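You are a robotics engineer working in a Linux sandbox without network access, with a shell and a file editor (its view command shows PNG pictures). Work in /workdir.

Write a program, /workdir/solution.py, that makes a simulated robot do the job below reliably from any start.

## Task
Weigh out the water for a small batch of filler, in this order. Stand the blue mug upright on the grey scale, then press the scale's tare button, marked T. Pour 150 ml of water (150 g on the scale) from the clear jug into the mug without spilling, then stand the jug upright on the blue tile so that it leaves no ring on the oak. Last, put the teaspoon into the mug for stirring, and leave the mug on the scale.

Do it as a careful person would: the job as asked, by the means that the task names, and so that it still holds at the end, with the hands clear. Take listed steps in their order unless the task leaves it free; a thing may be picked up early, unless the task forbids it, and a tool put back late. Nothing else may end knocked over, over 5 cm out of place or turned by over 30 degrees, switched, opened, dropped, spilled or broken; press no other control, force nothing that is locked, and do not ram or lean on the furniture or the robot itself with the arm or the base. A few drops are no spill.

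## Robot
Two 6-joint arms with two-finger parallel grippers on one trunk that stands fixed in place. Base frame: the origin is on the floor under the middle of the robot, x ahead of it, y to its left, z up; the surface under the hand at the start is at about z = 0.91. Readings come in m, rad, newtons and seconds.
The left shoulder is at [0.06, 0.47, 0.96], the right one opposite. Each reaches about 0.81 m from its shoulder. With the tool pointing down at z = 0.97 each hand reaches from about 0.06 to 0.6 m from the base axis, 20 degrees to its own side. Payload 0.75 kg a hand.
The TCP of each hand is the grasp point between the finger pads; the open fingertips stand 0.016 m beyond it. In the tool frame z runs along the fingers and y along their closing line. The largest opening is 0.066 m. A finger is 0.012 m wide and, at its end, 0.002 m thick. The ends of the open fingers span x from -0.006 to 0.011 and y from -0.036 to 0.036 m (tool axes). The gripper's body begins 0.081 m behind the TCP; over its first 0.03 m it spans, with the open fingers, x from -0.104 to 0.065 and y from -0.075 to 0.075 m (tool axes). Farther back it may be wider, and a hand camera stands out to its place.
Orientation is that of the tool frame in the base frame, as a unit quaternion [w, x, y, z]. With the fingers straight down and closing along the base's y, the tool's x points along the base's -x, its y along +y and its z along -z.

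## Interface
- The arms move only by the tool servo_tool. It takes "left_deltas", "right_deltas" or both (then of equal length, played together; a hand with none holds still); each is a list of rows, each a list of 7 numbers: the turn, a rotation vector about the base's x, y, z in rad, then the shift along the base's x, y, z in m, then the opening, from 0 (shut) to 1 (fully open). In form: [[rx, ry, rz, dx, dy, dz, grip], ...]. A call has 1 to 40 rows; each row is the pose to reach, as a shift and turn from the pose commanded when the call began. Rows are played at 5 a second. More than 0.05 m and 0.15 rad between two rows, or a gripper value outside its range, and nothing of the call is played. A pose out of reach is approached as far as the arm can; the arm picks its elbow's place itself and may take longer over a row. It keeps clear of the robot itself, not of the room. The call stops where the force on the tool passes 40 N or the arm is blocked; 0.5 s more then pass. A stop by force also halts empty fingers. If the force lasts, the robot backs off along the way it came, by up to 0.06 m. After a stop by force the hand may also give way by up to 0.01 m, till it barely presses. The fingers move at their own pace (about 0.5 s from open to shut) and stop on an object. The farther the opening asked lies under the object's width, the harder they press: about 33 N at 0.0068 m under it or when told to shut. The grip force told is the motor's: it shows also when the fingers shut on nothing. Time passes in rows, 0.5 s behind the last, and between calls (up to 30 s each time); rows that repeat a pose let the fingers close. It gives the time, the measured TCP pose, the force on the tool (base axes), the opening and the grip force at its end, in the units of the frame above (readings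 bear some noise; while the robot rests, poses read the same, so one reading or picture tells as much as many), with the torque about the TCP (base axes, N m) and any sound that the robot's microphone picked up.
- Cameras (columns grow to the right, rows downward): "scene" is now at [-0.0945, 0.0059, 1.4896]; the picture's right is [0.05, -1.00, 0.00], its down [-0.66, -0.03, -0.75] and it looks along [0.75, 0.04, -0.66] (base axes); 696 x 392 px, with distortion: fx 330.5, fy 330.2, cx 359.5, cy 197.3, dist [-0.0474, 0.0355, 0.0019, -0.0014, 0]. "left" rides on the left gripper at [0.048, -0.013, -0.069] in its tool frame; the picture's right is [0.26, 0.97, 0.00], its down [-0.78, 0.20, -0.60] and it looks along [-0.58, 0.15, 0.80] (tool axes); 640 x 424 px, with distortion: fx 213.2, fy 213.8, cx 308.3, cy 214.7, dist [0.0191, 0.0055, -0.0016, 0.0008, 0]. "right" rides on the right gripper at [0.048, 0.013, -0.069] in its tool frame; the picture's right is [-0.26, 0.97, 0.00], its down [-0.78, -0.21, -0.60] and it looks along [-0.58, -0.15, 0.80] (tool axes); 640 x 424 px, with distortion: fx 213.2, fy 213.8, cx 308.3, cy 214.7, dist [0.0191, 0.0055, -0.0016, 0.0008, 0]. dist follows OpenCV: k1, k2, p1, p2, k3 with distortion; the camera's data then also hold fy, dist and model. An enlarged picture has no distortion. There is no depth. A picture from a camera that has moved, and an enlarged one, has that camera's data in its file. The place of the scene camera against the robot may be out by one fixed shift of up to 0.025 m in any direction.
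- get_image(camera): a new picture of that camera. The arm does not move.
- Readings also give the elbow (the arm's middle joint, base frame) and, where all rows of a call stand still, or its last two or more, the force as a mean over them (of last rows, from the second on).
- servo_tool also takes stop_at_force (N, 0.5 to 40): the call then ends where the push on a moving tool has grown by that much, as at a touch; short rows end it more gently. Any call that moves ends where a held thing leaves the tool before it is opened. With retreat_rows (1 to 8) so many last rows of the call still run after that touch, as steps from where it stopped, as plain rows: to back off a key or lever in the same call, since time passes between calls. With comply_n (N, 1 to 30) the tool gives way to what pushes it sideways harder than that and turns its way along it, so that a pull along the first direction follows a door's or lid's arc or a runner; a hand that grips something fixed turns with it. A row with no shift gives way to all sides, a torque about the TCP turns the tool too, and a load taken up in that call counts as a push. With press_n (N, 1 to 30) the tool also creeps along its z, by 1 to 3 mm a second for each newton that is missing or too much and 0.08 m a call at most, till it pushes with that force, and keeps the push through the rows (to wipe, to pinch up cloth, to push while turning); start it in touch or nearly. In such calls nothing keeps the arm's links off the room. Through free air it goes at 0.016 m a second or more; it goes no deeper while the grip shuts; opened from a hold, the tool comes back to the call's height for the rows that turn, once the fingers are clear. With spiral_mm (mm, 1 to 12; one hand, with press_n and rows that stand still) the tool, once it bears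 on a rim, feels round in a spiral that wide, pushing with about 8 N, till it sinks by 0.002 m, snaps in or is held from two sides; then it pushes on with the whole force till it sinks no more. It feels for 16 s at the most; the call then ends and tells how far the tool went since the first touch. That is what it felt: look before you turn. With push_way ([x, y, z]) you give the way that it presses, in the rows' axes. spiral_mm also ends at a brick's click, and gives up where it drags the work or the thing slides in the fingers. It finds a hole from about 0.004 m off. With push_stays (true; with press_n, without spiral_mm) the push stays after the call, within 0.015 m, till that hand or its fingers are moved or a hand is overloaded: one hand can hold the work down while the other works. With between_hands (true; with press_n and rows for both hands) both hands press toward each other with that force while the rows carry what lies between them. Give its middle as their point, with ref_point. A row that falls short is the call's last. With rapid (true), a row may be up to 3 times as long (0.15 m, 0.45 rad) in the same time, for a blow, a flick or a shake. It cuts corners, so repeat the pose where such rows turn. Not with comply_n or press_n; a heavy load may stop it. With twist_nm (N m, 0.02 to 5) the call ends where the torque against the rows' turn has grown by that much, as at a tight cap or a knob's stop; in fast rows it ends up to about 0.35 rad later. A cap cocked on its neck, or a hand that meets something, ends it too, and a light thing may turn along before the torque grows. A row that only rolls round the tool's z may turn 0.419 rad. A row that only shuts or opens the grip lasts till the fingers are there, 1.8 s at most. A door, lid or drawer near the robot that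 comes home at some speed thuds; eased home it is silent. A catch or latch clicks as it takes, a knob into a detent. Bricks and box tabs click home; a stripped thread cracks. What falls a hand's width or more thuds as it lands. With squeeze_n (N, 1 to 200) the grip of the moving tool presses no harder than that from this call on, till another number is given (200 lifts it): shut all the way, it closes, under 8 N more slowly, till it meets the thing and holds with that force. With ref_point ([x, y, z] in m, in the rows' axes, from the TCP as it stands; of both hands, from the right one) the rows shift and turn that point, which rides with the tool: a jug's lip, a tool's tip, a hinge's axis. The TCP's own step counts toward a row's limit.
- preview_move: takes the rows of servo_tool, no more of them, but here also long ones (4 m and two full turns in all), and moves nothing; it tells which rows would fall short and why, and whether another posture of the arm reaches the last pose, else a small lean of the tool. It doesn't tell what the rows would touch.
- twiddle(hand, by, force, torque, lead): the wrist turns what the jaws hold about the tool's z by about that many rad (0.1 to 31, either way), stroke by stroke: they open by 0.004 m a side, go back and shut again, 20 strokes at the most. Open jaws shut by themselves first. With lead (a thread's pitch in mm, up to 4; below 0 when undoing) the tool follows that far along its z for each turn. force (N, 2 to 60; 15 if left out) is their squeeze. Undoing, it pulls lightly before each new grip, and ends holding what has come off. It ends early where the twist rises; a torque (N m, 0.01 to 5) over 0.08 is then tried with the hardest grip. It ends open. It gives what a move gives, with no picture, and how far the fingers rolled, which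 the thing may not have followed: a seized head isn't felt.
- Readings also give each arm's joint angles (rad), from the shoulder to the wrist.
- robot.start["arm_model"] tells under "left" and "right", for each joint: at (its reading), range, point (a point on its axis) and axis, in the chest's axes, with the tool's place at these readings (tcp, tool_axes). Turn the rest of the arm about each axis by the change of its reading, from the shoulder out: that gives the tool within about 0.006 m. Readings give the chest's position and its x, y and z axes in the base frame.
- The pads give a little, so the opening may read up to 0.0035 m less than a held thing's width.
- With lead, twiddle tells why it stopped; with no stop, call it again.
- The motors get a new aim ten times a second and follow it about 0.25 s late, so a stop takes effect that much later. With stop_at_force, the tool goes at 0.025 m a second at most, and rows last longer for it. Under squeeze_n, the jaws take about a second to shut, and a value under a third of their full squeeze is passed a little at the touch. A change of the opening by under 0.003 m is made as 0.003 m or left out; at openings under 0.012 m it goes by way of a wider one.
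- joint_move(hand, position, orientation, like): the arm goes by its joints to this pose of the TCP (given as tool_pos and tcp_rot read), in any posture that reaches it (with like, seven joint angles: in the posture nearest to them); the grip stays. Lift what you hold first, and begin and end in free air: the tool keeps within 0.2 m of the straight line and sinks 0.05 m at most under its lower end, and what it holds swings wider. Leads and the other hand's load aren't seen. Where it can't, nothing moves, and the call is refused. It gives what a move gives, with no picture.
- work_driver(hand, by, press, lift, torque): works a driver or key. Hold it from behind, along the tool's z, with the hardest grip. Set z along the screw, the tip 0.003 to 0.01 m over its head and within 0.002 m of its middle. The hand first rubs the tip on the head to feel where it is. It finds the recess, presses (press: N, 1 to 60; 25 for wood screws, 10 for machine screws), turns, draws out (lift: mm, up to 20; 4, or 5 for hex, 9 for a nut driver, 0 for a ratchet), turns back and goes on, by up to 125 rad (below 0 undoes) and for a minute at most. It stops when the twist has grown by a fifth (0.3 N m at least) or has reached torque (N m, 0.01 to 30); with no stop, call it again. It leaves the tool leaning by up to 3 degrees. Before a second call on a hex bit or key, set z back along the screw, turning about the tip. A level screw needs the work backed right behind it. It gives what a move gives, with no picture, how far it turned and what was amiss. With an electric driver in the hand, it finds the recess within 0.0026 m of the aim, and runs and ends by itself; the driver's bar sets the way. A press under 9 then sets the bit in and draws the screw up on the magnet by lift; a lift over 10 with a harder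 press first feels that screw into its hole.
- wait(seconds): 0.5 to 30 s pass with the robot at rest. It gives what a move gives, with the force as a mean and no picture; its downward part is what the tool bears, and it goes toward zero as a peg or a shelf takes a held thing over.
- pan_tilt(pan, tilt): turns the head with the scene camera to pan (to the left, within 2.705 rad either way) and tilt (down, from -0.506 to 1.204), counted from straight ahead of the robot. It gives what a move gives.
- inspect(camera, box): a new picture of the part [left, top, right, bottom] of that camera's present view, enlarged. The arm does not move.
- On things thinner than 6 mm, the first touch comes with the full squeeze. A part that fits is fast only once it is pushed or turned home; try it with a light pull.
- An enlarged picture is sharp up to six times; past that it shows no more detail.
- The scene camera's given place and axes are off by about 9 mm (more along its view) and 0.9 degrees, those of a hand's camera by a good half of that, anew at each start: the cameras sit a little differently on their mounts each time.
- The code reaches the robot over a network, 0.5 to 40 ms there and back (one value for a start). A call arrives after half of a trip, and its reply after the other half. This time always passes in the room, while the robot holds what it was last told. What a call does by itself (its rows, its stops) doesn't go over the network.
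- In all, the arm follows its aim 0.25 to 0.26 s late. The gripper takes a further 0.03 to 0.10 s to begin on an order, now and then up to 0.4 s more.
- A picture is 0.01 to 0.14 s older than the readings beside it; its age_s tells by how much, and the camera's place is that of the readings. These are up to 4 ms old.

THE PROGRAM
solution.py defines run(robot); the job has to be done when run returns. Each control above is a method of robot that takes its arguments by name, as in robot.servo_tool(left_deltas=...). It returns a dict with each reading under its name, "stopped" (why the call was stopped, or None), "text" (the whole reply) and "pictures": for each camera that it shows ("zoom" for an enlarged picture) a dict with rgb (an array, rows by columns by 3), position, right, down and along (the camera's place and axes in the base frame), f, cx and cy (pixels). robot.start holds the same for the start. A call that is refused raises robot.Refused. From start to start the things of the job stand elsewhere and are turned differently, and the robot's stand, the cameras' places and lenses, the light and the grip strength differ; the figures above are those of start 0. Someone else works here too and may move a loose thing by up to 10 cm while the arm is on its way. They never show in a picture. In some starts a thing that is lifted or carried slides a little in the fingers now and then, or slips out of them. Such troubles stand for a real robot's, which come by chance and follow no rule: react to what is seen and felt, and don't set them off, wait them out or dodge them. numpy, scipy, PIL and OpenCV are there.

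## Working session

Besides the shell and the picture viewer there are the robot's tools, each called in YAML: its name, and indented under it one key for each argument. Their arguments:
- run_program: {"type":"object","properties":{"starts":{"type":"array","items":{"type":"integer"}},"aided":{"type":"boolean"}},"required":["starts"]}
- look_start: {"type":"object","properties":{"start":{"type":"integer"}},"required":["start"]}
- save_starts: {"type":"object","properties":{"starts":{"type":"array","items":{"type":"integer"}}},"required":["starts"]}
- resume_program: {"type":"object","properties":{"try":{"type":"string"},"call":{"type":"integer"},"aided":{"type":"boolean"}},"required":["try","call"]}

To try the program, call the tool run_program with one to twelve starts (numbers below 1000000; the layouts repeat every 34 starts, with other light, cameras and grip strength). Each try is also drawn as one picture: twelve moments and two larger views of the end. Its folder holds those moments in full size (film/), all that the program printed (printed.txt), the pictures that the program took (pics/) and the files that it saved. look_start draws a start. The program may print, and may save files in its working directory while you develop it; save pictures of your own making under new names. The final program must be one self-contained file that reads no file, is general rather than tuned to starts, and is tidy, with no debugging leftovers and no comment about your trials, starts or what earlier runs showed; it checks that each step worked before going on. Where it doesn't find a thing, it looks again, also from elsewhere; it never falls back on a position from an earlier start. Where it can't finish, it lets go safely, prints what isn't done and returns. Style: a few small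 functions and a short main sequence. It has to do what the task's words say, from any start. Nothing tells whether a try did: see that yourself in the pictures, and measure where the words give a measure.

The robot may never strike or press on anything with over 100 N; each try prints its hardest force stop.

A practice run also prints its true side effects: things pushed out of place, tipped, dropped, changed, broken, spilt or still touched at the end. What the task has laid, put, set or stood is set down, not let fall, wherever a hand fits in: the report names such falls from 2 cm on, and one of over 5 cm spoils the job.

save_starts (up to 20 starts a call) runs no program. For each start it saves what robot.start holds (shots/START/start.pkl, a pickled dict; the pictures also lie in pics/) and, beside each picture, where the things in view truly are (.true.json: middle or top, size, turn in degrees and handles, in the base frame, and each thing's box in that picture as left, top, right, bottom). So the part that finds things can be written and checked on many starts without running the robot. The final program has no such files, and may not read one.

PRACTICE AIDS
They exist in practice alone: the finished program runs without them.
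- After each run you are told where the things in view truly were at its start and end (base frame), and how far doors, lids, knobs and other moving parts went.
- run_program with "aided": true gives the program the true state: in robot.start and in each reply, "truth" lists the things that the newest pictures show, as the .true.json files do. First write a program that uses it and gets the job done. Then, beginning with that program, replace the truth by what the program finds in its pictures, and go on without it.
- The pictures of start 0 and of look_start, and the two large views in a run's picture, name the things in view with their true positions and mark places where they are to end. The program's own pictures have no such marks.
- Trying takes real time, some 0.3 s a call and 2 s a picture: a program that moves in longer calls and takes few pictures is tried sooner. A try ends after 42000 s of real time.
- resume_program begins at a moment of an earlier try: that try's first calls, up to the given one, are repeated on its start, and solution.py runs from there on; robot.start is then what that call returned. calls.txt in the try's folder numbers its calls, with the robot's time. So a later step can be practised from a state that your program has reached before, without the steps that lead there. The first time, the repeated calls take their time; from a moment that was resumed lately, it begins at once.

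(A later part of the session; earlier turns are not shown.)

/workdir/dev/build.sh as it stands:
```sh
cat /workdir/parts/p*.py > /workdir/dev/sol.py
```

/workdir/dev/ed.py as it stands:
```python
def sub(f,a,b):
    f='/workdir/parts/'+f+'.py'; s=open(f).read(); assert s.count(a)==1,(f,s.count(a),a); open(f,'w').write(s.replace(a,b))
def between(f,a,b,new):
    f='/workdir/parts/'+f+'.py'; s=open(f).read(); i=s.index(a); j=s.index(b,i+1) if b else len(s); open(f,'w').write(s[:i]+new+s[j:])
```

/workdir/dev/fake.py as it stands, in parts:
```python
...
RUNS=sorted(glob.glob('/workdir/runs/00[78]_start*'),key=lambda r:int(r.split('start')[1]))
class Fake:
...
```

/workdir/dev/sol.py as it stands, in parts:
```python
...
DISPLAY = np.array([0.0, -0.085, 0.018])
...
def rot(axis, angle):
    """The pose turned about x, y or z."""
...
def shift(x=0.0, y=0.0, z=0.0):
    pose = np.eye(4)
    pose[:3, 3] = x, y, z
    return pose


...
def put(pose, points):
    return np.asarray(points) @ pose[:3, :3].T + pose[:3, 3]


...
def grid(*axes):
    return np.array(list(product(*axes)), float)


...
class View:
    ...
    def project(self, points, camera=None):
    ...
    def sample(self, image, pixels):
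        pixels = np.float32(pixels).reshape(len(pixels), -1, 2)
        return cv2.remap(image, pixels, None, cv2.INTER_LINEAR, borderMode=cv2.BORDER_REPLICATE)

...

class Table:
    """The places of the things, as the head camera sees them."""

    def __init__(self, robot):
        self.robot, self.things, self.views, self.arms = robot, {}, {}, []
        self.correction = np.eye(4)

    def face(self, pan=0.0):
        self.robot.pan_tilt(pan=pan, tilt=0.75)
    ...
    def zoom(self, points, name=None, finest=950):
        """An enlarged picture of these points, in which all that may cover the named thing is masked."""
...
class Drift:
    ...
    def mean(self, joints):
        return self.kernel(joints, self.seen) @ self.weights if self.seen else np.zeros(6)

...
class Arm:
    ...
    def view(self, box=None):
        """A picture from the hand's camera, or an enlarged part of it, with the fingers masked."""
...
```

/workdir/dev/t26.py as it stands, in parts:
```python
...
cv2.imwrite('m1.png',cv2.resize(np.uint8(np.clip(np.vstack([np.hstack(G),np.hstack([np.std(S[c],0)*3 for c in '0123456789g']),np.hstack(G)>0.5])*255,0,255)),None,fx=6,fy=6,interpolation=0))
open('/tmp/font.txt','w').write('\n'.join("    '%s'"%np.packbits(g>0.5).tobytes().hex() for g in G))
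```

View /workdir/dev/m1.png

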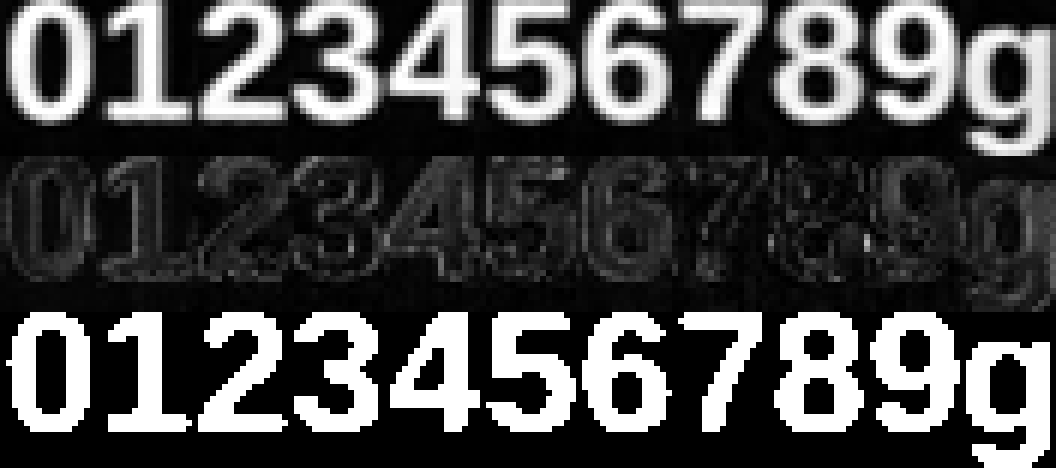

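```bash
cd /workdir; python3 - <<'EOF'
import sys; sys.path.insert(0,'dev')
from ed import *
font=open('/tmp/font.txt').read().replace("3c1e7c1e3c1e3c1e3c1e3c1e3c1e3c1e3c1e1e3c","3c1e3c1e3c1e3c1e3c1e3c1e3c1e3c1e3c1e1e3c")
sub('p3','''class Table:''','''# The display's digits 0 to 9 and its g, as bitmaps of 26 rows by 16 columns.
GLYPHS = np.unpackbits(np.frombuffer(bytes.fromhex(
'''+font+'''
), np.uint8)).reshape(11, 26, 16).astype(np.float32)


def display_corners(scale, more=0.0):
    return put(scale, DISPLAY + grid((-0.026 - more, 0.026 + more), (-0.008 - more, 0.008 + more), [0]))


def read_display(view, scale):
    """The share of the display's ink that the best reading explains, and that reading in grams."""
    grey, readings = cv2.GaussianBlur(view.rgb.mean(2, dtype=np.float32) + 1, (0, 0), 0.5), []
    glyphs = [cv2.GaussianBlur(glyph, (0, 0), 0.7, borderType=cv2.BORDER_CONSTANT) for glyph in GLYPHS]
    for count, cell in ((1, 0.000757), (2, 0.000757), (3, 0.000695)):
        spots = grid(20.5 - np.arange(42), np.arange(92) - 45.5, [0])[:, [1, 0, 2]] * cell + DISPLAY
        face = view.sample(grey, view.project(put(scale, spots)).reshape(42, 92, 2))
        ink = 1 - face / cv2.morphologyEx(face, cv2.MORPH_CLOSE, np.ones((9, 9)))
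        ink /= np.percentile(ink[8:-8, 8:-8], 96) + 1e-3
        gains = np.array([2 * cv2.matchTemplate(ink, glyph, cv2.TM_CCORR) - np.sum(glyph ** 2) for glyph in glyphs])
        first = 25 - 8 * count
        digits = np.array([gains[:10, :, first + 16 * k:][..., :17] for k in range(count)])
        gain = digits.max(1).sum(0) + gains[10, :, first + 16 * count + 9:][:, :17]
        row, column = np.unravel_index(gain.argmax(), gain.shape)
        share = gain.max() / (np.sum(ink[row:row + 26, column:column + 76] ** 2) + 1)
        readings.append((share, int(''.join(map(str, digits[:, :, row, column].argmax(1))))))
    return max(readings)


class Table:''')
EOF
sh dev/build.sh; cd dev; cat > t27.py <<'EOF'
from dbg import *
import copy,time
from fake import *
sh=pickle.load(open('/workdir/runs/015_start10/shots.pkl','rb'))
lab=[300]*3+[0]*19+[6,14,27,44,49,52,61,63,67,95,98,106,117,129,148,156,161,168,166]
rng=np.random.default_rng(0)
for blur,noise,d,yaw in((0,0,0,0),(1.5,4,.003,0.02),(2.5,6,.003,.03),(3.2,8,.003,.05)):
    bad=[];S=[];t0=time.time()
    for (_,v,P),l in list(zip(sh,lab))[1:]:
        v=copy.copy(v)
        if blur: v.rgb=np.uint8(np.clip(cv2.GaussianBlur(v.rgb.astype(np.float32),(0,0),blur)+rng.normal(0,noise,v.rgb.shape),0,255))
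        s,g=read_display(v,P@shift(*DISPLAY)@shift(*rng.uniform(-d,d,2))@rot('z',yaw*rng.choice([-1,1]))@shift(*-DISPLAY)); S.append(s)
        if g!=l: bad.append((l,g,round(float(s),2)))
    print(blur,'min %.2f mean %.2f'%(min(S),np.mean(S)),bad,'%.3fs'%((time.time()-t0)/40))
M=pickle.load(open('maps.pkl','rb')); o=[]
for run,m in zip(RUNS,M):
    t=Table(Fake(run)); t.correction=m['corr']; t.face(); P=m['things']['scale']; o.append('%s:%.2f %d'%(m['name'],*read_display(t.zoom(display_corners(P,.01),finest=1e4),P)))
print(o)
for d in pickle.load(open('../runs/016_start10/D.pkl','rb')): print(d['tag'],[(k,'%.2f %d'%read_display(d[k],d['things']['scale'])) for k in('head','own','wit') if d[k]])
EOF
python3 t27.py
```

```text
0 min 0.92 mean 0.94 [] 0.010s
1.5 min 0.87 mean 0.91 [] 0.024s
2.5 min 0.62 mean 0.76 [(148, 140, 0.62), (168, 160, 0.63)] 0.024s
3.2 min 0.48 mean 0.62 [(98, 94, 0.54), (129, 170, 0.48), (148, 144, 0.48), (168, 164, 0.48)] 0.024s
['0:0.96 0', '1:0.95 0', '2:0.93 0', '4:0.92 0', '5:0.95 0', '6:0.95 0', '8:0.94 0', '9:0.91 0', '10:0.94 0', '11:0.96 0', '12:0.94 0', '13:0.95 0', '14:0.96 0', '15:0.95 0', '16:0.95 0', '17:0.96 0', '18:0.94 0', '19:0.96 0', '37:0.95 0', '41:0.94 0']
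lifted [('head', '-0.08 4'), ('own', '0.05 777')]
over [('head', '0.95 0'), ('own', '0.62 7'), ('wit', '0.79 0')]
tilt0.30 [('head', '0.03 77'), ('own', '0.46 7'), ('wit', '0.75 0')]
tilt0.60 [('head', '-0.00 6'), ('own', '0.74 0'), ('wit', '0.67 0')]
tilt0.85 [('head', '0.17 7'), ('own', '0.93 0'), ('wit', '0.56 0')]
tile [('head', '-234.71 7'), ('own', '-0.28 5')]
```

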